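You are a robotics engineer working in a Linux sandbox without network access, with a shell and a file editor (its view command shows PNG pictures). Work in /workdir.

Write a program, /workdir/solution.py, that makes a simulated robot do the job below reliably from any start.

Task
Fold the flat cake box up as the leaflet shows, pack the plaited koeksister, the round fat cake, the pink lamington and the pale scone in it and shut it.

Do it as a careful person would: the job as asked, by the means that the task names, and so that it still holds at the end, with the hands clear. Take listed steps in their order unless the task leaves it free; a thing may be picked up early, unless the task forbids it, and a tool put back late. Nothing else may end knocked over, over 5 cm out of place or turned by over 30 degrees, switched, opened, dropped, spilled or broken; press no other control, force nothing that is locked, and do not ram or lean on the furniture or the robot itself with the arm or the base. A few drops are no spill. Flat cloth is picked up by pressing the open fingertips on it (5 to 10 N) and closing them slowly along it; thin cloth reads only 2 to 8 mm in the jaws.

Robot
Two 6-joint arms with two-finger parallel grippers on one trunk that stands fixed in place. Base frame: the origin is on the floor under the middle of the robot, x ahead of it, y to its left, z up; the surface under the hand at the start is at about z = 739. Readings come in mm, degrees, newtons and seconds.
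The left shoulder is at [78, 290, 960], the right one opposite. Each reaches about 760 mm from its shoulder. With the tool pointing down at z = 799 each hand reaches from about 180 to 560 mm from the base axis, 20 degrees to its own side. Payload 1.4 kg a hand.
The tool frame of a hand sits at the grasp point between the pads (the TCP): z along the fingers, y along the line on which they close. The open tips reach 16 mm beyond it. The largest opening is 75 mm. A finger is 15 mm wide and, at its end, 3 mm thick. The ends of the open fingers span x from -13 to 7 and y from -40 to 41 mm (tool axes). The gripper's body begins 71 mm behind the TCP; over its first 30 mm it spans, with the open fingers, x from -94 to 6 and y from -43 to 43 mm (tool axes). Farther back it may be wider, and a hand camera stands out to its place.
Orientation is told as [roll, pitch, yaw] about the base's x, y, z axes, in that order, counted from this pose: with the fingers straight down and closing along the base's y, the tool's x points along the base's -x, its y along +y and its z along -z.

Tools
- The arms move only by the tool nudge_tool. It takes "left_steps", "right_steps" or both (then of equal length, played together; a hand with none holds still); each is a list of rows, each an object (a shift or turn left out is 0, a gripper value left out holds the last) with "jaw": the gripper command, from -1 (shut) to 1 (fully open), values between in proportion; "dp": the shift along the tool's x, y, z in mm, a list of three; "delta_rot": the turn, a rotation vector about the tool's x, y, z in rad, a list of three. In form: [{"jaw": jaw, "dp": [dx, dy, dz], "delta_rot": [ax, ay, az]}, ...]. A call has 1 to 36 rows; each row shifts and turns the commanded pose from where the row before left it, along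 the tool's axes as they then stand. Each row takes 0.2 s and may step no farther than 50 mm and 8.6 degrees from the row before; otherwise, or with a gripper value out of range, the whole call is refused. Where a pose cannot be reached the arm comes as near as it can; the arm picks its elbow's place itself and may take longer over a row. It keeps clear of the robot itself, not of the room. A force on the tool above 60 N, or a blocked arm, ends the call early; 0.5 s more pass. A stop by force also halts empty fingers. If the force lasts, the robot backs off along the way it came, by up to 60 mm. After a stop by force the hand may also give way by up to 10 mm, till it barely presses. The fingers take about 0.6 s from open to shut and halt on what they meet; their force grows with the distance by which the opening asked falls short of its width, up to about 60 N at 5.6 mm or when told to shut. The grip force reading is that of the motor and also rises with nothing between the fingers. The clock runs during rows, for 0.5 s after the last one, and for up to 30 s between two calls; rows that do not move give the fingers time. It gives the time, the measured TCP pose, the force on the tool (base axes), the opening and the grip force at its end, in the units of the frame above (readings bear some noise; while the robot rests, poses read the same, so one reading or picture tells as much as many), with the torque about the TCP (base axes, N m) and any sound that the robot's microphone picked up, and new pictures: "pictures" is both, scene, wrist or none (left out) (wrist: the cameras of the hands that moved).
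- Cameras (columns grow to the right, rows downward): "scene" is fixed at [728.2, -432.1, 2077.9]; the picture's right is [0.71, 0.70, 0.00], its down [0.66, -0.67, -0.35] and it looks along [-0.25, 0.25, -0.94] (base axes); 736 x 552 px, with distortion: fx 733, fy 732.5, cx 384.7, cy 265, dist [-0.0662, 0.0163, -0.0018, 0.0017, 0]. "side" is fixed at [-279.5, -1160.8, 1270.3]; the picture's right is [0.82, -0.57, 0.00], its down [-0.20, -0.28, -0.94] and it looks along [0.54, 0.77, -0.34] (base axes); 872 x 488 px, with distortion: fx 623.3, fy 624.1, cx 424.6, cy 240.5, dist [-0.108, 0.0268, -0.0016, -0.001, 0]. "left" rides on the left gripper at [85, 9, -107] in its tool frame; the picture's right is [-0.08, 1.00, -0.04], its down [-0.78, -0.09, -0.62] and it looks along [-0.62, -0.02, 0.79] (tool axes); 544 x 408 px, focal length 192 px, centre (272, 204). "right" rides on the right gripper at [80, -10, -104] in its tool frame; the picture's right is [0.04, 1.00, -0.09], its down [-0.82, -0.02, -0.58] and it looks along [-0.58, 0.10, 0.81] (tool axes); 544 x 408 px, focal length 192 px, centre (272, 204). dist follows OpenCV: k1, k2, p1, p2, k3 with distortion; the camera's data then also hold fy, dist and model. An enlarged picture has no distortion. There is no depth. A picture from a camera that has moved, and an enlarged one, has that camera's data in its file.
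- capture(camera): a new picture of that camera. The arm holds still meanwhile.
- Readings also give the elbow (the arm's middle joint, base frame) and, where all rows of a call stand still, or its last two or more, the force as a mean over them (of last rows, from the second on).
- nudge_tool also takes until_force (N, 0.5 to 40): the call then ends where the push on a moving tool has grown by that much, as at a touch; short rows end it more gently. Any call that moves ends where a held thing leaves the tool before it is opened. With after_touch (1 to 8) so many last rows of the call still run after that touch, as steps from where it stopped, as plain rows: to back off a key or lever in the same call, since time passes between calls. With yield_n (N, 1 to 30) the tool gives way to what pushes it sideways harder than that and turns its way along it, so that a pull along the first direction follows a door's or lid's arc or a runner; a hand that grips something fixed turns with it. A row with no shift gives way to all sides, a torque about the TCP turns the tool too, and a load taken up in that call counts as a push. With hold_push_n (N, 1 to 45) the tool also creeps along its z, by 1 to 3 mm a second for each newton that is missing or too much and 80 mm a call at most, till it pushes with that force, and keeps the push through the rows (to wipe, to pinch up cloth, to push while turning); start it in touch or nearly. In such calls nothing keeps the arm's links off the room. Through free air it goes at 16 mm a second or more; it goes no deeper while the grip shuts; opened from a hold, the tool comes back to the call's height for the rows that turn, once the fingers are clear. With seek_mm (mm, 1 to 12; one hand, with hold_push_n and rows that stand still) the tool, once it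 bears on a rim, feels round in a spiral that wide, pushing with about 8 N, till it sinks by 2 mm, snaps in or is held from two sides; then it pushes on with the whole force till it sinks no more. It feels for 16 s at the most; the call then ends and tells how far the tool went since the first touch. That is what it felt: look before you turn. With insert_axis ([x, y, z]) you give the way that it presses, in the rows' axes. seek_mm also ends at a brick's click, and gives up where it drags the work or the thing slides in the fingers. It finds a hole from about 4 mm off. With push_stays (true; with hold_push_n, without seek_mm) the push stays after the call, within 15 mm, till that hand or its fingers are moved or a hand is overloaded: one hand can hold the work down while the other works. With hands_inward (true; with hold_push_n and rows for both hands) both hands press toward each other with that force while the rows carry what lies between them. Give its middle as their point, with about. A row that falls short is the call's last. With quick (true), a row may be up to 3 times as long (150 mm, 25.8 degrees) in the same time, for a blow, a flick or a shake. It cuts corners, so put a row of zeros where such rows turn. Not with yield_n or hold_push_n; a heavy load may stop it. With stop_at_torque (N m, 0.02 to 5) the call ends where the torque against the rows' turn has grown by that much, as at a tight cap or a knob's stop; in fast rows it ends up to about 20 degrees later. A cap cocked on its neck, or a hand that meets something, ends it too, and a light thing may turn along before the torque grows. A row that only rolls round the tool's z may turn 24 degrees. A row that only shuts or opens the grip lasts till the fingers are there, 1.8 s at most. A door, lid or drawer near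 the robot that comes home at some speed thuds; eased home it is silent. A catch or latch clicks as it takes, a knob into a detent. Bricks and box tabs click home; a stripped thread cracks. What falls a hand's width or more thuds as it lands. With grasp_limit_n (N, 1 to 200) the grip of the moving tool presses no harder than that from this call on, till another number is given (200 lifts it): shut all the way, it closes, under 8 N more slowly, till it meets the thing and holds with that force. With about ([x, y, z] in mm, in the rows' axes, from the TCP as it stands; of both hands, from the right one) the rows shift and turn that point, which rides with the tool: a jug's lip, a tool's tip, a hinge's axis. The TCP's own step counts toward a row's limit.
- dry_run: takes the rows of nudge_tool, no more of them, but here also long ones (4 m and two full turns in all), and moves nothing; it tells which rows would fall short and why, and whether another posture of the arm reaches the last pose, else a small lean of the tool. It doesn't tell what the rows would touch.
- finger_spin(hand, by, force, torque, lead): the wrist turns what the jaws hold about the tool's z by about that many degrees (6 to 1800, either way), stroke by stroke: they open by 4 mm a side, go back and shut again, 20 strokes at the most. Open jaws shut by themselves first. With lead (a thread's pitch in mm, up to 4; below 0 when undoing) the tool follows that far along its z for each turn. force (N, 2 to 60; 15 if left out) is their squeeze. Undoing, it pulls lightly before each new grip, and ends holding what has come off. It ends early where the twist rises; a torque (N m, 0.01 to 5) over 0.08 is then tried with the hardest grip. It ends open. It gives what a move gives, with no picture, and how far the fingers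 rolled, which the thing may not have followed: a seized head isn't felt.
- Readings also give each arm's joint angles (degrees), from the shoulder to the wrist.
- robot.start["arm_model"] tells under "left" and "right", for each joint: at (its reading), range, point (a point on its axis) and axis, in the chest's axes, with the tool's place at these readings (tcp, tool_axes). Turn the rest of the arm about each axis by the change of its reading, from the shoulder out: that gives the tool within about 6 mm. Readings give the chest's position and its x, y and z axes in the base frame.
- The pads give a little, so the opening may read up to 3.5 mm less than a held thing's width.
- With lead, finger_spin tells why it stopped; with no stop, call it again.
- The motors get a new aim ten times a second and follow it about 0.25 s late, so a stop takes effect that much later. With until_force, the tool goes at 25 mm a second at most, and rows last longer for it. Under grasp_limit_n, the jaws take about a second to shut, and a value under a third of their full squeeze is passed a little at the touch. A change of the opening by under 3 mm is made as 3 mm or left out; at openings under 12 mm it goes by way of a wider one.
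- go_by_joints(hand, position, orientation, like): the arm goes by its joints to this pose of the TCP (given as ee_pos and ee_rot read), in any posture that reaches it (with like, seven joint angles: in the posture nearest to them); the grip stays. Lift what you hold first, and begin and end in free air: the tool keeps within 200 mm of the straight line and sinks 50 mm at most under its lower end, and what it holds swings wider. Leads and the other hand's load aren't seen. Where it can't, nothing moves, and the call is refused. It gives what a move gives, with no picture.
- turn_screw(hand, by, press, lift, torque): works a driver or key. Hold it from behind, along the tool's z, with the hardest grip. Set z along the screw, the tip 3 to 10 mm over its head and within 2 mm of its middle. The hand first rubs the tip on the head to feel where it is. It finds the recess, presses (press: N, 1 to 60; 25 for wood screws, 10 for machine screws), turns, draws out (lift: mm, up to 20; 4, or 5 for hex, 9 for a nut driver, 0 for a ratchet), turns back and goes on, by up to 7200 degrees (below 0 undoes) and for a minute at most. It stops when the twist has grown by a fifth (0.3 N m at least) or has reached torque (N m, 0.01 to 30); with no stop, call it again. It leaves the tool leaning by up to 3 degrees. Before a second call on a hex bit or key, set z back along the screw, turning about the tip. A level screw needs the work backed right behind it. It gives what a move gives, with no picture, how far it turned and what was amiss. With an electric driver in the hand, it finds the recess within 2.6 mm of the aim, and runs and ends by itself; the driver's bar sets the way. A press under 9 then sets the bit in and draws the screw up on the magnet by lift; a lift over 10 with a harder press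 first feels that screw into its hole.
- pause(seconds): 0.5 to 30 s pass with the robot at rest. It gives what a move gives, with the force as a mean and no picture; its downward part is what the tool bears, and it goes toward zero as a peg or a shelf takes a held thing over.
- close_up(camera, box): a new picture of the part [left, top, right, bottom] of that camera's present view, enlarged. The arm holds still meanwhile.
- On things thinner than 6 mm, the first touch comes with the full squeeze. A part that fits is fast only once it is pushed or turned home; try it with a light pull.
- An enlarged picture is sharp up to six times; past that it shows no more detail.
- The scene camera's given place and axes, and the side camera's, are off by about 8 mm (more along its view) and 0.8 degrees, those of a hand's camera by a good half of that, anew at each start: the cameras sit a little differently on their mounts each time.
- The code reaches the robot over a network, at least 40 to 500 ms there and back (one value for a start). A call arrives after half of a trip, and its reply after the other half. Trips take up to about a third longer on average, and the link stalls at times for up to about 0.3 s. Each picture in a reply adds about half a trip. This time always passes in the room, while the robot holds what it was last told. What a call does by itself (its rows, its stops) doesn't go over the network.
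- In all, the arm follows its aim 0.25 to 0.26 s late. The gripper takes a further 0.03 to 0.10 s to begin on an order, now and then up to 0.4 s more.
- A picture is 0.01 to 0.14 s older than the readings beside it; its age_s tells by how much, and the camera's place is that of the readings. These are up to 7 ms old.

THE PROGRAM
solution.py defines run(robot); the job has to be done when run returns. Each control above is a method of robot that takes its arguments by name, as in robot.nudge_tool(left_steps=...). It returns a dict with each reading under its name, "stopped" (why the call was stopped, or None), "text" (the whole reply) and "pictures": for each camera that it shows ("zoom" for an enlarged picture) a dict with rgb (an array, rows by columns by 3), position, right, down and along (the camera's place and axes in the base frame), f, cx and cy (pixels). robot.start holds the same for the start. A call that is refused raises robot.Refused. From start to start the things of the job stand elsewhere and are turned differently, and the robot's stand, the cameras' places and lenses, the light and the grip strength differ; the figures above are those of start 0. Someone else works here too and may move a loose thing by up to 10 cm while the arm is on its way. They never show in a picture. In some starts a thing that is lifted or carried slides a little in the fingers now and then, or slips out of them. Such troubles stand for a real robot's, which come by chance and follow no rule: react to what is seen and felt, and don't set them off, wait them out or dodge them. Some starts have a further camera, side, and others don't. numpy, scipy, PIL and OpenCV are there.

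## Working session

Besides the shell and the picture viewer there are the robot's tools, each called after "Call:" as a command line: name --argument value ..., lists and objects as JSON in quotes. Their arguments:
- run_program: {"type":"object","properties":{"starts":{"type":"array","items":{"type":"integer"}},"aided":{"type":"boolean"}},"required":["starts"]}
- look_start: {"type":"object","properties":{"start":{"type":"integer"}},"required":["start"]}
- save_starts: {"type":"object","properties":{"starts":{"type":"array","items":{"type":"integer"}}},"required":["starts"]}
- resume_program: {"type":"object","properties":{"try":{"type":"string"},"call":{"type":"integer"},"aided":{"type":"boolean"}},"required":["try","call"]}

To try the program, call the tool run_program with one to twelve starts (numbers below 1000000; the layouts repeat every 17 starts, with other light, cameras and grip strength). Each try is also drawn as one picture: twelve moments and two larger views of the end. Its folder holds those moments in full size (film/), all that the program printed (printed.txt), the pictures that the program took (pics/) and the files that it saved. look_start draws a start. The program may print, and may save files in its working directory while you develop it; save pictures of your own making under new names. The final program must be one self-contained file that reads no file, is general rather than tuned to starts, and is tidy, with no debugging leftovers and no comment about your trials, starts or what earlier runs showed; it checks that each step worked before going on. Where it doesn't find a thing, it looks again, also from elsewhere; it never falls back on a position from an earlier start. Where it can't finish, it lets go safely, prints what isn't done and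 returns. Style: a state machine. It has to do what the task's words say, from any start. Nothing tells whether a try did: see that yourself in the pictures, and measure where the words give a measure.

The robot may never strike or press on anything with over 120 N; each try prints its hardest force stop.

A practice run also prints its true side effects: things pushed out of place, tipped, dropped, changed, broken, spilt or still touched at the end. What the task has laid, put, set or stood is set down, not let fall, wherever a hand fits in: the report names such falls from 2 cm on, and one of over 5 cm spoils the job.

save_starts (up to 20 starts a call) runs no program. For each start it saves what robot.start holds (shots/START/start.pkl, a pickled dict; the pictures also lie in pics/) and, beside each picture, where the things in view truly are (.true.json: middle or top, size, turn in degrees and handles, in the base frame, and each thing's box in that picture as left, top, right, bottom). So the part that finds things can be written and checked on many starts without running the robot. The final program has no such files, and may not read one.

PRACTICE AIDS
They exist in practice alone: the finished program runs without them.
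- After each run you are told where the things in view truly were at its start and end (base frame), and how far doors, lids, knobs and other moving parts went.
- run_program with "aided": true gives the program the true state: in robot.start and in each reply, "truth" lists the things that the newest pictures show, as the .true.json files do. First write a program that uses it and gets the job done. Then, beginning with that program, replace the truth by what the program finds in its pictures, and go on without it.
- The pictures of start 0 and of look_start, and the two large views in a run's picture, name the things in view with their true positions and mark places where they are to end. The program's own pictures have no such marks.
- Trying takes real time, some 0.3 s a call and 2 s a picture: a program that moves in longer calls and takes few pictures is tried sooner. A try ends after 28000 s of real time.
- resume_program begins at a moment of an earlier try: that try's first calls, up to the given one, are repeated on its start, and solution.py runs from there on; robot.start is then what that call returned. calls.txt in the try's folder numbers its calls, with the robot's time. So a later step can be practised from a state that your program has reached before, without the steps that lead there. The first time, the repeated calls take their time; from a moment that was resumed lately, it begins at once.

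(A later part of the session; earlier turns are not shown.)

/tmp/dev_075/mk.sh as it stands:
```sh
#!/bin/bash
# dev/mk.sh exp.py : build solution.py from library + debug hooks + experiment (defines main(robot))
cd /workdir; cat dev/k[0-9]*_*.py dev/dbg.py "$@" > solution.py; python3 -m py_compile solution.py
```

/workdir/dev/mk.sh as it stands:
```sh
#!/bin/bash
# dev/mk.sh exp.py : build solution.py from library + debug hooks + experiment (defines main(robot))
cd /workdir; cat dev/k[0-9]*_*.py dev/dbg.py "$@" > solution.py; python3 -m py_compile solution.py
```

```bash
cd /workdir; ls dev; wc -l dev/k*.py
```

```text
Run 075: 3 tries OOM-killed (programs run in this 4 GB sandbox) -> keep memory low, <=10 starts per call
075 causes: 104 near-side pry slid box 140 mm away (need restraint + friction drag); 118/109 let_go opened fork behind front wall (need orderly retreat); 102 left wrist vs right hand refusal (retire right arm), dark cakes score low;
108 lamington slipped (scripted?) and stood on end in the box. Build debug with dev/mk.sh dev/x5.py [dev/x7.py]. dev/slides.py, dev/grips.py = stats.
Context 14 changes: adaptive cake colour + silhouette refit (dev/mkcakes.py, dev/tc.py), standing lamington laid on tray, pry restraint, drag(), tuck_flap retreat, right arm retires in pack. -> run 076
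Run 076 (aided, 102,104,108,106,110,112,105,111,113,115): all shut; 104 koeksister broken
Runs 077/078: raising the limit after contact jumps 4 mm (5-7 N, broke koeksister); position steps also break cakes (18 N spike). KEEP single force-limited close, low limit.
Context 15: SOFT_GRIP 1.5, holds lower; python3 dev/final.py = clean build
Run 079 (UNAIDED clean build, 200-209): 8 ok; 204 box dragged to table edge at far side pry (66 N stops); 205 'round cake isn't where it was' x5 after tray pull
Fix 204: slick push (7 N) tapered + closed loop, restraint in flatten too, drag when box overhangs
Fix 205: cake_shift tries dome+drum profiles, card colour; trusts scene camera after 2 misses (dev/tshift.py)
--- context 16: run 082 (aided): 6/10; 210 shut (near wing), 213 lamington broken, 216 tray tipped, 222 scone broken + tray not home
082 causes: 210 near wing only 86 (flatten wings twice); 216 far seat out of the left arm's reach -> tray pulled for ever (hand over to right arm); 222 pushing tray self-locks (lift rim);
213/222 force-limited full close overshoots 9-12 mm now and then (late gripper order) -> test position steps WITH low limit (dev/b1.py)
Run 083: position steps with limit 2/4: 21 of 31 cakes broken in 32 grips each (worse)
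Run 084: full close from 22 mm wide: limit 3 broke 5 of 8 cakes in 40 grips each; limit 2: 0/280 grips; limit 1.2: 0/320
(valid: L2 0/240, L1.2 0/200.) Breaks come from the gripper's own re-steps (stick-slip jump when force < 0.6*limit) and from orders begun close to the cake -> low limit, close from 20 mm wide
a1.py
a2.py
b1.py
cakes.pkl
cal.pkl
dbg.py
dry.py
e8.py
ed.py
fake.py
feas.py
final.py
grips.py
k1_geom.py
k2_vision.py
k3_motion.py
k4_scene.py
k4_track.py
k5_fold.py
k6_cakes.py
k7_job.py
last.sh
lf.sh
lg.sh
ll.sh
looks.pkl
lr.sh
ls.sh
mk.sh
mkcakes.py
mkset.py
mont.py
off.py
old
pd.py
places.py
prys.py
res.py
seats.py
slides.py
sv.py
tc.py
tshift.py
tt.py
tv.py
x4.py
x5.py
x6.py
x7.py
   201 dev/k1_geom.py
   293 dev/k2_vision.py
   391 dev/k3_motion.py
   194 dev/k4_scene.py
   263 dev/k4_track.py
   433 dev/k5_fold.py
   249 dev/k6_cakes.py
   342 dev/k7_job.py
  2366 total
```

```bash
cd /workdir; dev/mk.sh dev/x5.py; cat dev/x5.py; cat dev/k7_job.py
```

```text
_track0=track
def track(box,views):
    prior=(box.pose.copy(),dict(box.folds));t=_tm.process_time();ok=_track0(box,views);q,T=box.__dict__.pop('last');s=f'see q{q:.2f} {_tm.process_time()-t:.0f}s'
    L=_REC[-1]['look']=dict(prior=prior,views=[(v.pose,v.palette.card,v.palette.table) for v in views],locked=box.locked,got=(box.pose.copy(),dict(T.folds)))
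    if _TRUTH:
        L.update(W=job.W,true=(job.W@true_box(),true_folds()),fresh=[_SHORT[k[14:]] for k,t in _TRUTH.items() if k[14:] in _SHORT and t.get('n',0)>_N[0]-len(views)-1])
        d=inv(L['true'][0])@box.pose;d=np.r_[d[:2,3],bearing(d[:,0])]
        if np.abs(d).max()>2.5: s+=f' POSE{d}'
        s+=''.join(f" ERR:{_AB[k]}={T.folds[k]:.0f}({L['true'][1][k]:.0f})" for k in L['fresh'] if abs(T.folds[k]-L['true'][1][k])>(15 if k in('top','inner') else 5))
    else: s+=f" @{box.pose[0,3]:.0f},{box.pose[1,3]:.0f},{bearing(box.pose[:,0]):.0f}"+''.join(f" {_AB[k]}={T.folds[k]:.0f}" for k in _AB if abs(T.folds[k]-_SHOWN.get(k,0))>3);_SHOWN.update(T.folds)
    log(s);return ok
_turn0=Job.take_turn
def _turn(self,state,troubles):
    n=state.__name__;job.count[n]=job.count.get(n,0)+1
    s,t=_turn0(self,state,troubles);job.next=s and s.__name__
    if n=='look_over' and _TRUTH: job.W=job.box.pose@inv(true_box());log('W',apply(job.W,true_box()[:3,3])-true_box()[:3,3],bearing(job.W[:,0]))
    mark(n if job.next!=n else f'{n}{job.count[n]}')
    if n==STOP and job.next!=n: raise SystemError('stop')
    return s,t
Job.take_turn=_turn
def main(robot):
    global job
    if _STATE: job.look_over=getattr(job,job.next);job.__dict__.setdefault('misses',0)
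    else: job=Job(robot)
    job.count={};job.work()
STOP=None


# ---------------------------------------------------------------- the job

FOLDING_PLACE, PACKING_PLACE = (412.0, -240.0, 0.0), (402.0, -135.0, -2.0)
# Where a hand can't get at a crease, the box is slid to these changes of its place in turn.
PLACE_CHANGES = ((0, 0, 0), (12, 0, 3), (-14, 0, 0), (25, -35, 0), (-10, 35, -3))
# For each state: how many turns it may take, and what isn't done if the job ends there.
STATES = {"look_over": (4, "finding the box, the tray and the leaflet"), "learn_right": (5, "sighting the right arm"),
          "learn_left": (5, "sighting the left arm"), "fold_sides": (32, "standing the sides up"),
          "fold_ears": (18, "turning the ears in"), "fold_front": (32, "locking the front wall"),
          "fold_wings": (26, "folding the lid's wings"), "raise_back": (14, "folding the flap and raising the back wall"),
          "pack": (20, "packing the cakes"), "put_tray_back": (6, "putting the tray back"), "shut": (7, "shutting the lid"),
          "check_lid": (10, "seating the lid")}


class Job:
    """The state machine. Each state is a method that does one step, checks it, and gives the next state."""

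    def __init__(self, robot):
        self.rig = Rig(robot)
        self.left, self.right = self.rig.left, self.rig.right
        self.box = Box(shifted(slid(FOLDING_PLACE), TABLE_Z * Z))
        self.folds = self.box.folds
        self.room = Room(self.rig, self.box)
        self.hands, self.packer = Hands(self.rig, self.room, self.box), Packer(self.rig, self.room)
        self.corner = self.tray_home = None
        self.places, self.presses, self.slides, self.misses, self.carried = {}, Counter(), 0, 0, 0

    def work(self):
        """Go through the states; after trouble, let go, look again and take the same state anew."""
        state, turns, troubles, undone = self.look_over, Counter(), 0, []
        while state:
            turns[state] += 1
            if turns[state] <= STATES[state.__name__][0] and troubles < 5:
                state, troubles = self.take_turn(state, troubles)
            elif state == self.put_tray_back:
                state, troubles, undone = self.shut, 1, [state.__name__]
            else:
                state, undone = None, undone + list(STATES)[list(STATES).index(state.__name__):]
        with contextlib.suppress(Trouble):
            self.let_go()
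            self.stand_aside(self.box.points())
        print("Not done: " + "; ".join(STATES[name][1] for name in undone) if undone else "The box is folded, packed and shut.")

    def take_turn(self, state, troubles):
        """Gives the next state, and how many turns in a row have ended in trouble."""
        try:
            if troubles:
                self.let_go()
                if self.left.sightings:
                    self.see_box()
            following = state()
        except Trouble as trouble:
            print("Trouble in %s: %s" % (STATES[state.__name__][1], trouble))
            log('TROUBLE',trouble)
            self.misses += isinstance(trouble, OutOfReach)
            return state, troubles + 1
        if following != state:
            self.misses = 0
        return following, 0

    def let_go(self):
        for arm in (self.left, self.right):
            self.room.let_go(arm)
            self.rig.settle(arm)

    # ---- looking

    def stand_aside(self, points, arms=None):
        for arm in arms or (self.right, self.left):
            step = self.room.lookout(arm, points)
            if np.abs(arm.aim_at(step) - arm.aim).max() > 8:
                self.room.go(arm, step, grasp_limit_n=FULL_GRIP)

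    def see_blank(self):
        """Find the flat blank anew; tells whether it lies as it was thought to."""
        self.stand_aside(self.box.points())
        view = self.rig.look("scene", self.box.points(110))
        camera = fit_camera_to_blank(view, inv(search_blank(view, self.box.pose[2, 3])[0]) @ view.pose, level=True)
        if camera is None:
            raise Trouble("the flat box isn't to be seen")
        before, self.box.pose = self.box.pose, view.pose @ inv(camera)
        log('blank',self.box.pose[:3,3],bearing(self.box.pose[:,0]))
        return np.less(gap(before, self.box.pose), (1.5, 0.5)).all()

    def see_box(self, arms=None):
        """See where the box is and how it is folded; where it isn't found, or not all of it, look again."""
        arms, margin = arms or (self.right, self.left), 40
        for _ in range(4):
            self.stand_aside(self.box.points(margin - 40), arms)
            views = [self.rig.look(name, self.box.points(margin)) for name in ("scene", *(arm.side for arm in arms))]
            before, found = self.box.points(), track(self.box, views)
            if found and margin == 40 and np.abs(self.box.points() - before).max() < 50:
                return
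            margin = 40 if found else 200
        raise Trouble("the box isn't to be seen")

    def see_cakes(self):
        """Find the tray and the cakes anew; where the scene camera misses a cake, the hands' cameras look too."""
        z, fixtures = self.box.pose[2, 3], self.room.fixtures
        around = np.concatenate([apply(fixtures["tray"].pose, lifted(outline_samples(rectangle(TRAY_SIZE + more), 50)[0], 20))
                                 for more in (-90, 0, 200)] + [apply(self.box.pose, lifted(outline_samples(rectangle(140), 30)[0], 20))])
        self.stand_aside(around)
        cakes, kinds = [], [kind for kind, _ in CAKE_SEATS]
        for name in ("scene", *SIDES):
            view = self.rig.look(name, around + 60 * unit(around - around.mean(0)))
            if name == "scene":
                fixtures["tray"] = find_tray(view, self.corner, fixtures["tray"])
            blocks = self.room.blocks(("bottom", "tray", "wall", *range(len(CAKE_SEATS)))) + [cake.block() for cake in cakes]
            for cake in find_cakes(view, kinds, z + CARD, around.min(0) - 100, around.max(0) + 100, blocks):
                cakes.append(cake)
                kinds.remove(cake.kind)
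            if not kinds:
                break
        else:
            raise Trouble("the %s isn't to be seen" % kinds[0])
        for k, cake in enumerate(cakes):
            on_tray = (np.abs(apply(inv(fixtures["tray"].pose), cake.pose[:3, 3])) < fixtures["tray"].half).all()
            cake.pose[2, 3] = z + (TRAY_FLOOR if on_tray else CARD)
            fixtures[k] = cake.block()
        return cakes

    # ---- states

    def look_over(self):
        self.stand_aside(np.array(list(itertools.product(range(270, 700, 70), range(-560, 400, 80), [TABLE_Z]))))
        scene, whole = self.rig.cameras["scene"], self.rig.look("scene")
        self.box.pose = search_blank(whole, TABLE_Z)[0]
        view = self.rig.look("scene", self.box.points(45))
        camera = fit_camera_to_blank(view, inv(self.box.pose) @ view.pose)
        if camera is None:
            raise Trouble("the flat box isn't to be seen")
        seen = view.pose @ inv(camera)
        self.box.pose = pose(turn(Z, bearing(seen[:, 0])), (*seen[:2, 3], (2 * TABLE_Z + seen[2, 3]) / 3))
        whole.pose = scene.pose = self.box.pose @ camera
        whole.palette = scene.palette = Palette.of_blank(view, camera)
        self.corner, self.room.fixtures = find_fixtures(whole, self.box.pose[2, 3])
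        return self.learn_right

    def learn(self, arm, count):
        """Have an arm see the blank from so many places; what it saw while the blank was moved doesn't count."""
        kept = list(arm.sightings)
        survey(self.room, arm, np.r_[FOLDING_PLACE[:2], self.box.pose[2, 3]], count - len(kept))
        if not self.see_blank():
            arm.sightings = kept
            fit_arm(arm)
        return len(arm.sightings) >= 0.7 * count

    def learn_right(self):
        return self.learn_left if self.learn(self.right, 12) else self.learn_right

    def learn_left(self):
        return self.fold_sides if self.learn(self.left, 10) else self.learn_left

    def put_in_place(self, liked):
        """Slide the box to a place near the liked one, if it has a wall to be held by or is hard to get at; tells whether it was slid."""
        walls = [name for name in WALLS if self.folds[name] > 53]
        wanted = tuple(np.add(liked, PLACE_CHANGES[self.misses % len(PLACE_CHANGES)]))
        cramped = self.misses and wanted not in self.places
        if wanted not in self.places:
            pried = (-137, 0) if liked == FOLDING_PLACE else (-124.5, -220)
            self.places = {wanted: Place(self.box, self.room.fixtures, self.corner,
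                                         np.r_[apply(self.right.foot, (*wanted[:2], TABLE_Z))[:2], wanted[2]], pried)}
        place = self.places[wanted]
        astray = not place.suits(self.box.pose) if walls else place.overhangs(self.box.pose)
        self.slides = self.slides + 1 if (cramped or astray) and self.slides < 2 else 0
        if not self.slides:
            return False
        log('place',place.pose[:3,3],bearing(place.pose[:,0]))
        if walls:
            first_that_works(walls + ["front"] * bool(self.folds["lid"] > 25), lambda name: self.hands.slide(self.right, name, place.pose))
        else:
            self.hands.drag(self.right, place.pose)
        self.see_box()
        return True

    def stand_up(self, names, presses):
        """Take the panel that is furthest on one step toward standing upright; tells whether all stand.

        A panel that seems only just upright must have been pressed over so many times."""
        def step(name):
            if self.folds[name] < 53:
                self.hands.pry(self.right, name)
            else:
                self.hands.flatten(self.right, name, 170, 6)
                self.presses[name] += 1

        names = [name for name in names if self.folds[name] < (90 if self.presses[name] >= presses else 97)]
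        if names:
            first_that_works(sorted(names, key=lambda name: -round(self.folds[name] / 10)), step)
            self.see_box()
        return not names

    def fold_sides(self):
        done = not self.put_in_place(FOLDING_PLACE) and self.stand_up(WALLS, 1)
        return self.fold_ears if done else self.fold_sides

    def fold_ears(self):
        ears = [name for name in EARS if self.folds[name] < 83]
        if not ears:
            return self.fold_front
        if not self.put_in_place(FOLDING_PLACE):
            self.hands.swing_ear(self.right, ears[0], 158, 6)
            self.see_box()
        return self.fold_ears

    def fold_front(self):
        self.box.locked = self.rig.clicks > 0 and self.folds["front"] > 80 and self.folds["top"] + self.folds["inner"] > 165
        if self.box.locked:
            return self.fold_wings
        if self.put_in_place(FOLDING_PLACE if self.folds["front"] < 42 else PACKING_PLACE):
            return self.fold_front
        if self.folds["front"] < 8 and self.hands.slope("top") < 24:
            self.hands.pry(self.right, "top", 88)
        elif self.folds["front"] < 8 and self.hands.slope("top") < 62:
            self.hands.crease_inner(self.right)
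        elif self.folds["front"] < 42:
            self.hands.pry(self.right, "front")
        else:
            self.hands.roll_in(self.left, self.right, lambda: self.see_box([self.right]))
        self.see_box()
        return self.fold_front

    def fold_wings(self):
        done = not self.put_in_place(PACKING_PLACE) and self.stand_up(WINGS, 2)
        return self.raise_back if done else self.fold_wings

    def raise_back(self):
        if self.folds["back"] > 18:
            return self.pack
        if self.put_in_place(PACKING_PLACE):
            return self.raise_back
        if self.folds["flap"] < 38:
            self.hands.pry(self.right, "flap", 100)
        else:
            out = self.hands.pin(self.left, (-10, 20), itertools.product((150, 180), (20, 28, 36)))
            self.hands.raise_lid(self.right)
            self.rig.move(self.left, out, 15)
        self.see_box()
        return self.raise_back

    def is_seated(self, cake, seat):
        """Whether a cake lies on a seat; unless several were already put right, also out of the way of the wings and the flap."""
        x, y, _ = apply(inv(self.box.pose), cake.surface()).T
        return gap(cake.pose, seat)[0] < 20 and not cake.standing and (np.abs(x).max() < 73 and y.max() < 65 or self.carried > 6)

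    def pack(self):
        """Carry one cake to a free seat. A round cake on the near seat goes on to the far one while that is free."""
        if self.put_in_place(PACKING_PLACE):
            return self.pack
        loose = dict(enumerate(self.see_cakes()))
        tray, seats = self.room.fixtures["tray"].pose, []
        for kind, place in CAKE_SEATS:
            seat = self.box.pose @ shifted(slid(place), CARD * Z)
            on_it = [k for k, cake in loose.items() if cake.kind == kind and self.is_seated(cake, seat)]
            if not on_it:
                seats.append((kind, seat))
            elif kind not in dict(seats):
                del loose[on_it[0]]
        strays = [k for k, cake in loose.items() if (np.abs(apply(inv(self.box.pose), cake.pose[:3, 3])) < EAR_Y).all()]
        moves = [(k, seat) for (kind, seat), k in itertools.product(seats, loose) if loose[k].kind == kind and not loose[k].standing]
        moves += [(k, seat) for k in loose if loose[k].standing for seat in tray_seats(tray, self.box.pose[2, 3])]
        if moves:
            self.room.go(self.right, self.room.lookout(self.right, self.box.points(), LOOKOUT_BEARINGS["right"][:3]))
        for (k, seat), arm in itertools.product(sorted(moves, key=lambda move: move[0] not in strays), (self.left, self.right)):
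            block = self.room.fixtures.pop(k)
            holds = self.packer.plan(arm, loose[k], seat)
            if holds:
                self.carried += 1
                self.packer.carry(arm, loose[k], *holds)
                self.see_box()
                return self.pack
            self.room.fixtures[k] = block
        if len(strays) == len(loose) and not (self.tray_home is None and any(cake.standing for cake in loose.values())):
            return self.put_tray_back
        if not any(self.packer.holds(self.left, loose[k]._replace(pose=seat), 9) for k, seat in moves):
            raise OutOfReach("the left hand can't get at a free seat")
        self.pull_tray()
        return self.pack

    def pull_tray(self):
        """Draw the tray nearer to the left arm, keeping it on the table and clear of the box."""
        tray = self.room.fixtures["tray"]
        rim = lifted(outline_samples(rectangle(2 * tray.half[:2]), 20)[0], TRAY_RIM)
        for swing in (0, -25, 25, -50, 50):
            to = shifted(tray.pose, 70 * heading(bearing(ARM_FOOT["left"] - tray.pose[:3, 3]) + swing))
            if ((apply(inv(self.corner) @ to, rim)[:, :2] * (1, -1)).min() > -15
                    and block_gap(np.c_[apply(to, rim), np.zeros(len(rim))], list(self.box.blocks().values())) > 10):
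                self.tray_home = tray.pose if self.tray_home is None else self.tray_home
                return self.packer.shift_tray(self.left, to)
        raise Trouble("no hand can get at a cake")

    def put_tray_back(self):
        tray = self.room.fixtures["tray"].pose
        if self.tray_home is not None:
            home = min((self.tray_home, self.tray_home @ slid((0, 0, 180))), key=lambda T: gap(T, tray)[1])
            if np.greater(gap(tray, home), (20, 10)).any():
                self.packer.shift_tray(self.left, home)
                self.see_cakes()
                return self.put_tray_back
        self.see_box()
        return self.shut

    def shut(self):
        if self.put_in_place(PACKING_PLACE):
            return self.shut
        hands, left, right = self.hands, self.left, self.right
        out = hands.pin_front(left)
        stance = hands.lower_lid(right)
        self.rig.move(left, out, 12)
        self.see_box([left])
        stance.frame = hands.crease_frame("back")
        out = hands.tuck_flap(left, np.clip(stance.place(right, OUTER)[0], -2, 12))
        try:
            hands.roll_lid(right, stance, (74, 79, 82))
        finally:
            self.rig.guide(left, out, 60)
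        hands.press_home(right, stance, 82)
        self.see_box()
        return self.check_lid

    def check_lid(self):
        """The lid springs open unless its wings and flap are inside the box."""
        slope = 180 - self.folds["back"] - self.folds["lid"]
        if slope > 18:
            return self.shut
        if slope > 3 or self.folds["back"] < 84:
            self.hands.press_again(self.right)
            self.see_box()
            return self.check_lid
        return None


def first_that_works(names, step):
    """Take the step for the first of the names at which the hand can get."""
    for name in names[:-1]:
        try:
            return step(name)
        except OutOfReach:
            continue
    return step(names[-1])
```

Call:
run_program --starts '[210,213,216,222,223,224,225,226,227,228]' --aided true

```text
start 210: the program ran to its end; ended at 1620 s after 683 calls; force stops 0; side effects: cake koeksister was dropped, not set down; plaited koeksister was let fall 7 cm into its place; picture: runs/085_start210/film.png
truly, at the start (base frame, mm): flat cake box middle [411.0, -185.0, 751.0], turned 176.0 degrees; plaited koeksister middle [770.0, 264.0, 763.0], turned -70.0 degrees; flat cake box inside top [411.0, -186.0, 752.0], turned 176.0 degrees; round fat cake middle [636.0, 118.0, 767.0], turned -33.0 degrees; pink lamington middle [656.0, 190.0, 766.0], turned -139.0 degrees; pale scone middle [703.0, 241.0, 766.0], turned 69.0 degrees; flat cake box right front ear middle [307.0, -69.0, 751.0], turned to -0.0 degrees (shut 90.0, open 0.0); flat cake box right side middle [299.0, -176.0, 751.0], turned to -0.0 degrees (shut 90.0, open 0.0); flat cake box front wall middle [419.0, -78.0, 751.0], turned to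 -0.0 degrees (shut 90.0, open 0.0); flat cake box wall top middle [421.0, -49.0, 751.0], turned to -0.0 degrees (shut 90.0, open 0.0); flat cake box inner wall middle [423.0, -20.0, 751.0], turned to -0.0 degrees (shut 90.0, open 0.0); flat cake box right back ear middle [291.0, -283.0, 751.0], turned to 0.0 degrees (shut 90.0, open 0.0); flat cake box left front ear middle [531.0, -86.0, 751.0], turned to -0.0 degrees (shut 90.0, open 0.0); flat cake box back wall middle [403.0, -291.0, 751.0], turned to -0.0 degrees (shut 90.0, open 0.0); flat cake box left side middle [523.0, -193.0, 751.0], turned to 0.0 degrees (shut 90.0, open 0.0); flat cake box left back ear middle [515.0, -299.0, 751.0], turned to 0.0 degrees (shut 90.0, open 0.0)
truly, at the end (base frame, mm): flat cake box middle [422.0, -130.0, 751.0], turned 178.0 degrees; plaited koeksister middle [395.0, -97.0, 762.0], turned 131.0 degrees; flat cake box inside top [422.0, -131.0, 752.0], turned 178.0 degrees; round fat cake middle [458.0, -171.0, 766.0], turned -72.0 degrees; pink lamington middle [463.0, -105.0, 765.0], turned 180.0 degrees; pale scone middle [385.0, -169.0, 765.0], turned 17.0 degrees; flat cake box right back ear middle [362.0, -206.0, 776.0], turned to 89.5 degrees (shut 90.0, open 0.0); flat cake box back wall middle [419.0, -212.0, 777.0], turned to 87.7 degrees (shut 90.0, open 0.0); flat cake box right lid wing middle [342.0, -132.0, 779.0], turned to 97.3 degrees (shut 90.0, open 0.0); flat cake box right side middle [336.0, -127.0, 777.0], turned to 90.6 degrees (shut 90.0, open 0.0); flat cake box lid middle [422.0, -137.0, 799.0], turned to 94.7 degrees (shut 90.0, open 0.0); flat cake box left back ear middle [477.0, -210.0, 776.0], turned to 89.5 degrees (shut 90.0, open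 0.0); flat cake box right front ear middle [367.0, -49.0, 776.0], turned to 89.6 degrees (shut 90.0, open 0.0); flat cake box wall top middle [424.0, -51.0, 802.0], turned to 92.3 degrees (shut 90.0, open 0.0); flat cake box left lid wing middle [500.0, -136.0, 779.0], turned to 99.6 degrees (shut 90.0, open 0.0); flat cake box front wall middle [424.0, -48.0, 777.0], turned to 89.5 degrees (shut 90.0, open 0.0)
truly, parts that move: flat cake box right front ear turns from 90 (shut) to 0 (open) degrees: -0 at the start, -77.4 to 157.3 on the way, 89.6 at the end; flat cake box right side turns from 90 (shut) to 0 (open) degrees: -0 at the start, -0 to 160.5 on the way, 90.6 at the end; flat cake box front wall turns from 90 (shut) to 0 (open) degrees: -0 at the start, -1.8 to 90.6 on the way, 89.5 at the end; flat cake box wall top turns from 90 (shut) to 0 (open) degrees: -0 at the start, -0.4 to 93.9 on the way, 92.3 at the end; flat cake box inner wall turns from 90 (shut) to 0 (open) degrees: -0 at the start, -0 to 137.1 on the way, 86.9 at the end; flat cake box right back ear turns from 90 (shut) to 0 (open) degrees: 0 at the start, -77.3 to 157.6 on the way, 89.5 at the end; flat cake box left front ear turns from 90 (shut) to 0 (open) degrees: -0 at the start, -74 to 157 on the way, 89.6 at the end; flat cake box back wall turns from 90 (shut) to 0 (open) degrees: -0 at the start, -0.5 to 90.5 on the way, 87.7 at the end
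Trouble in packing the cakes: the koeksister isn't in the fingers
The box is folded, packed and shut.

start 213: the program ran to its end; ended at 1738 s after 663 calls; force stops 0; side effects: none; picture: runs/085_start213/film.png
truly, at the start (base frame, mm): flat cake box middle [323.0, -163.0, 738.0], turned 175.0 degrees; plaited koeksister middle [558.0, 93.0, 752.0], turned 124.0 degrees; flat cake box inside top [323.0, -165.0, 740.0], turned 175.0 degrees; round fat cake middle [331.0, 75.0, 754.0], turned -180.0 degrees; pink lamington middle [393.0, 84.0, 755.0], turned 104.0 degrees; pale scone middle [469.0, 88.0, 754.0], turned 149.0 degrees; enamel cake tray middle [448.0, 88.0, 743.0], turned 86.0 degrees; flat cake box front wall middle [333.0, -56.0, 738.0], turned to -0.0 degrees (shut 90.0, open 0.0); flat cake box right side middle [211.0, -153.0, 738.0], turned to 0.0 degrees (shut 90.0, open 0.0); flat cake box inner wall middle [338.0, 1.0, 738.0], turned to -0.0 degrees (shut 90.0, open 0.0); flat cake box wall top middle [336.0, -28.0, 738.0], turned to -0.0 degrees (shut 90.0, open 0.0); flat cake box right front ear middle [221.0, -46.0, 738.0], turned to -0.0 degrees (shut 90.0, open 0.0); flat cake box back wall middle [313.0, -270.0, 738.0], turned to -0.0 degrees (shut 90.0, open 0.0); flat cake box left side middle [434.0, -174.0, 738.0], turned to 0.0 degrees (shut 90.0, open 0.0); flat cake box right back ear middle [201.0, -259.0, 738.0], turned to 0.0 degrees (shut 90.0, open 0.0); flat cake box left front ear middle [444.0, -67.0, 738.0], turned to -0.0 degrees (shut 90.0, open 0.0)
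truly, at the end (base frame, mm): flat cake box middle [398.0, -131.0, 738.0], turned 179.0 degrees; plaited koeksister middle [370.0, -111.0, 751.0], turned 135.0 degrees; flat cake box inside top [398.0, -132.0, 740.0], turned 179.0 degrees; round fat cake middle [436.0, -174.0, 753.0], turned 115.0 degrees; pink lamington middle [434.0, -105.0, 753.0], turned 90.0 degrees; pale scone middle [362.0, -167.0, 753.0], turned 138.0 degrees; flat cake box right back ear middle [338.0, -208.0, 764.0], turned to 89.4 degrees (shut 90.0, open 0.0); flat cake box back wall middle [396.0, -213.0, 764.0], turned to 87.6 degrees (shut 90.0, open 0.0); flat cake box right lid wing middle [319.0, -133.0, 768.0], turned to 99.2 degrees (shut 90.0, open 0.0); flat cake box lid middle [398.0, -138.0, 787.0], turned to 93.9 degrees (shut 90.0, open 0.0); flat cake box right side middle [311.0, -129.0, 764.0], turned to 89.6 degrees (shut 90.0, open 0.0); flat cake box left back ear middle [455.0, -210.0, 764.0], turned to 89.5 degrees (shut 90.0, open 0.0); enamel cake tray middle [448.0, 88.0, 743.0], turned 86.0 degrees; flat cake box left lid wing middle [477.0, -137.0, 768.0], turned to 97.6 degrees (shut 90.0, open 0.0); flat cake box wall top middle [400.0, -52.0, 790.0], turned to 78.7 degrees (shut 90.0, open 0.0); flat cake box left side middle [485.0, -132.0, 764.0], turned to 89.8 degrees (shut 90.0, open 0.0)
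truly, parts that move: flat cake box front wall turns from 90 (shut) to 0 (open) degrees: -0 at the start, -2.3 to 90.6 on the way, 89.6 at the end; flat cake box right side turns from 90 (shut) to 0 (open) degrees: 0 at the start, 0 to 160.7 on the way, 89.6 at the end; flat cake box inner wall turns from 90 (shut) to 0 (open) degrees: -0 at the start, -0 to 134.3 on the way, 100.4 at the end; flat cake box wall top turns from 90 (shut) to 0 (open) degrees: -0 at the start, -0.3 to 83.5 on the way, 78.7 at the end; flat cake box right front ear turns from 90 (shut) to 0 (open) degrees: -0 at the start, -77.8 to 157.3 on the way, 89.6 at the end; flat cake box back wall turns from 90 (shut) to 0 (open) degrees: -0 at the start, -0.7 to 90.5 on the way, 87.6 at the end; flat cake box left side turns from 90 (shut) to 0 (open) degrees: 0 at the start, 0 to 158.7 on the way, 89.8 at the end; flat cake box right back ear turns from 90 (shut) to 0 (open) degrees: 0 at the start, -77.7 to 157.5 on the way, 89.4 at the end
The box is folded, packed and shut.

start 216: the program ran to its end; ended at 2039 s after 790 calls; force stops 1, the hardest at 60 N; side effects: none; picture: runs/085_start216/film.png
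truly, at the start (base frame, mm): flat cake box middle [463.0, -175.0, 735.0], turned -163.0 degrees; plaited koeksister middle [635.0, 110.0, 747.0], turned 127.0 degrees; flat cake box inside top [464.0, -177.0, 736.0], turned -163.0 degrees; round fat cake middle [691.0, 167.0, 752.0], turned -79.0 degrees; pink lamington middle [712.0, 267.0, 751.0], turned 123.0 degrees; pale scone middle [787.0, 286.0, 750.0], turned 163.0 degrees; flat cake box right front ear middle [325.0, -104.0, 735.0], turned to -0.0 degrees (shut 90.0, open 0.0); flat cake box right side middle [356.0, -207.0, 735.0], turned to 0.0 degrees (shut 90.0, open 0.0); flat cake box wall top middle [424.0, -44.0, 735.0], turned to -0.0 degrees (shut 90.0, open 0.0); flat cake box inner wall middle [416.0, -17.0, 735.0], turned to -0.0 degrees (shut 90.0, open 0.0); flat cake box front wall middle [433.0, -72.0, 735.0], turned to -0.0 degrees (shut 90.0, open 0.0); flat cake box right back ear middle [386.0, -309.0, 735.0], turned to 0.0 degrees (shut 90.0, open 0.0); flat cake box left front ear middle [540.0, -40.0, 735.0], turned to -0.0 degrees (shut 90.0, open 0.0); flat cake box back wall middle [494.0, -278.0, 735.0], turned to -0.0 degrees (shut 90.0, open 0.0); flat cake box left side middle [571.0, -143.0, 735.0], turned to 0.0 degrees (shut 90.0, open 0.0); enamel cake tray middle [700.0, 215.0, 739.0], turned -39.0 degrees
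truly, at the end (base frame, mm): flat cake box middle [424.0, -111.0, 735.0], turned -176.0 degrees; plaited koeksister middle [395.0, -95.0, 746.0], turned 139.0 degrees; flat cake box inside top [424.0, -113.0, 736.0], turned -176.0 degrees; round fat cake middle [461.0, -148.0, 751.0], turned -100.0 degrees; pink lamington middle [459.0, -84.0, 750.0], turned 3.0 degrees; pale scone middle [392.0, -154.0, 749.0], turned 90.0 degrees; flat cake box right lid wing middle [345.0, -121.0, 765.0], turned to 97.6 degrees (shut 90.0, open 0.0); flat cake box right back ear middle [372.0, -193.0, 760.0], turned to 89.5 degrees (shut 90.0, open 0.0); flat cake box right side middle [338.0, -117.0, 760.0], turned to 90.3 degrees (shut 90.0, open 0.0); flat cake box lid middle [425.0, -118.0, 784.0], turned to 93.6 degrees (shut 90.0, open 0.0); flat cake box back wall middle [430.0, -194.0, 760.0], turned to 87.6 degrees (shut 90.0, open 0.0); flat cake box right front ear middle [362.0, -37.0, 760.0], turned to 89.6 degrees (shut 90.0, open 0.0); flat cake box wall top middle [419.0, -33.0, 786.0], turned to 82.2 degrees (shut 90.0, open 0.0); flat cake box lid flap middle [420.0, -41.0, 761.0], turned to 86.2 degrees (shut 90.0, open 0.0); flat cake box left back ear middle [487.0, -186.0, 761.0], turned to 89.4 degrees (shut 90.0, open 0.0); flat cake box inner wall middle [419.0, -37.0, 762.0], turned to 96.9 degrees (shut 90.0, open 0.0)
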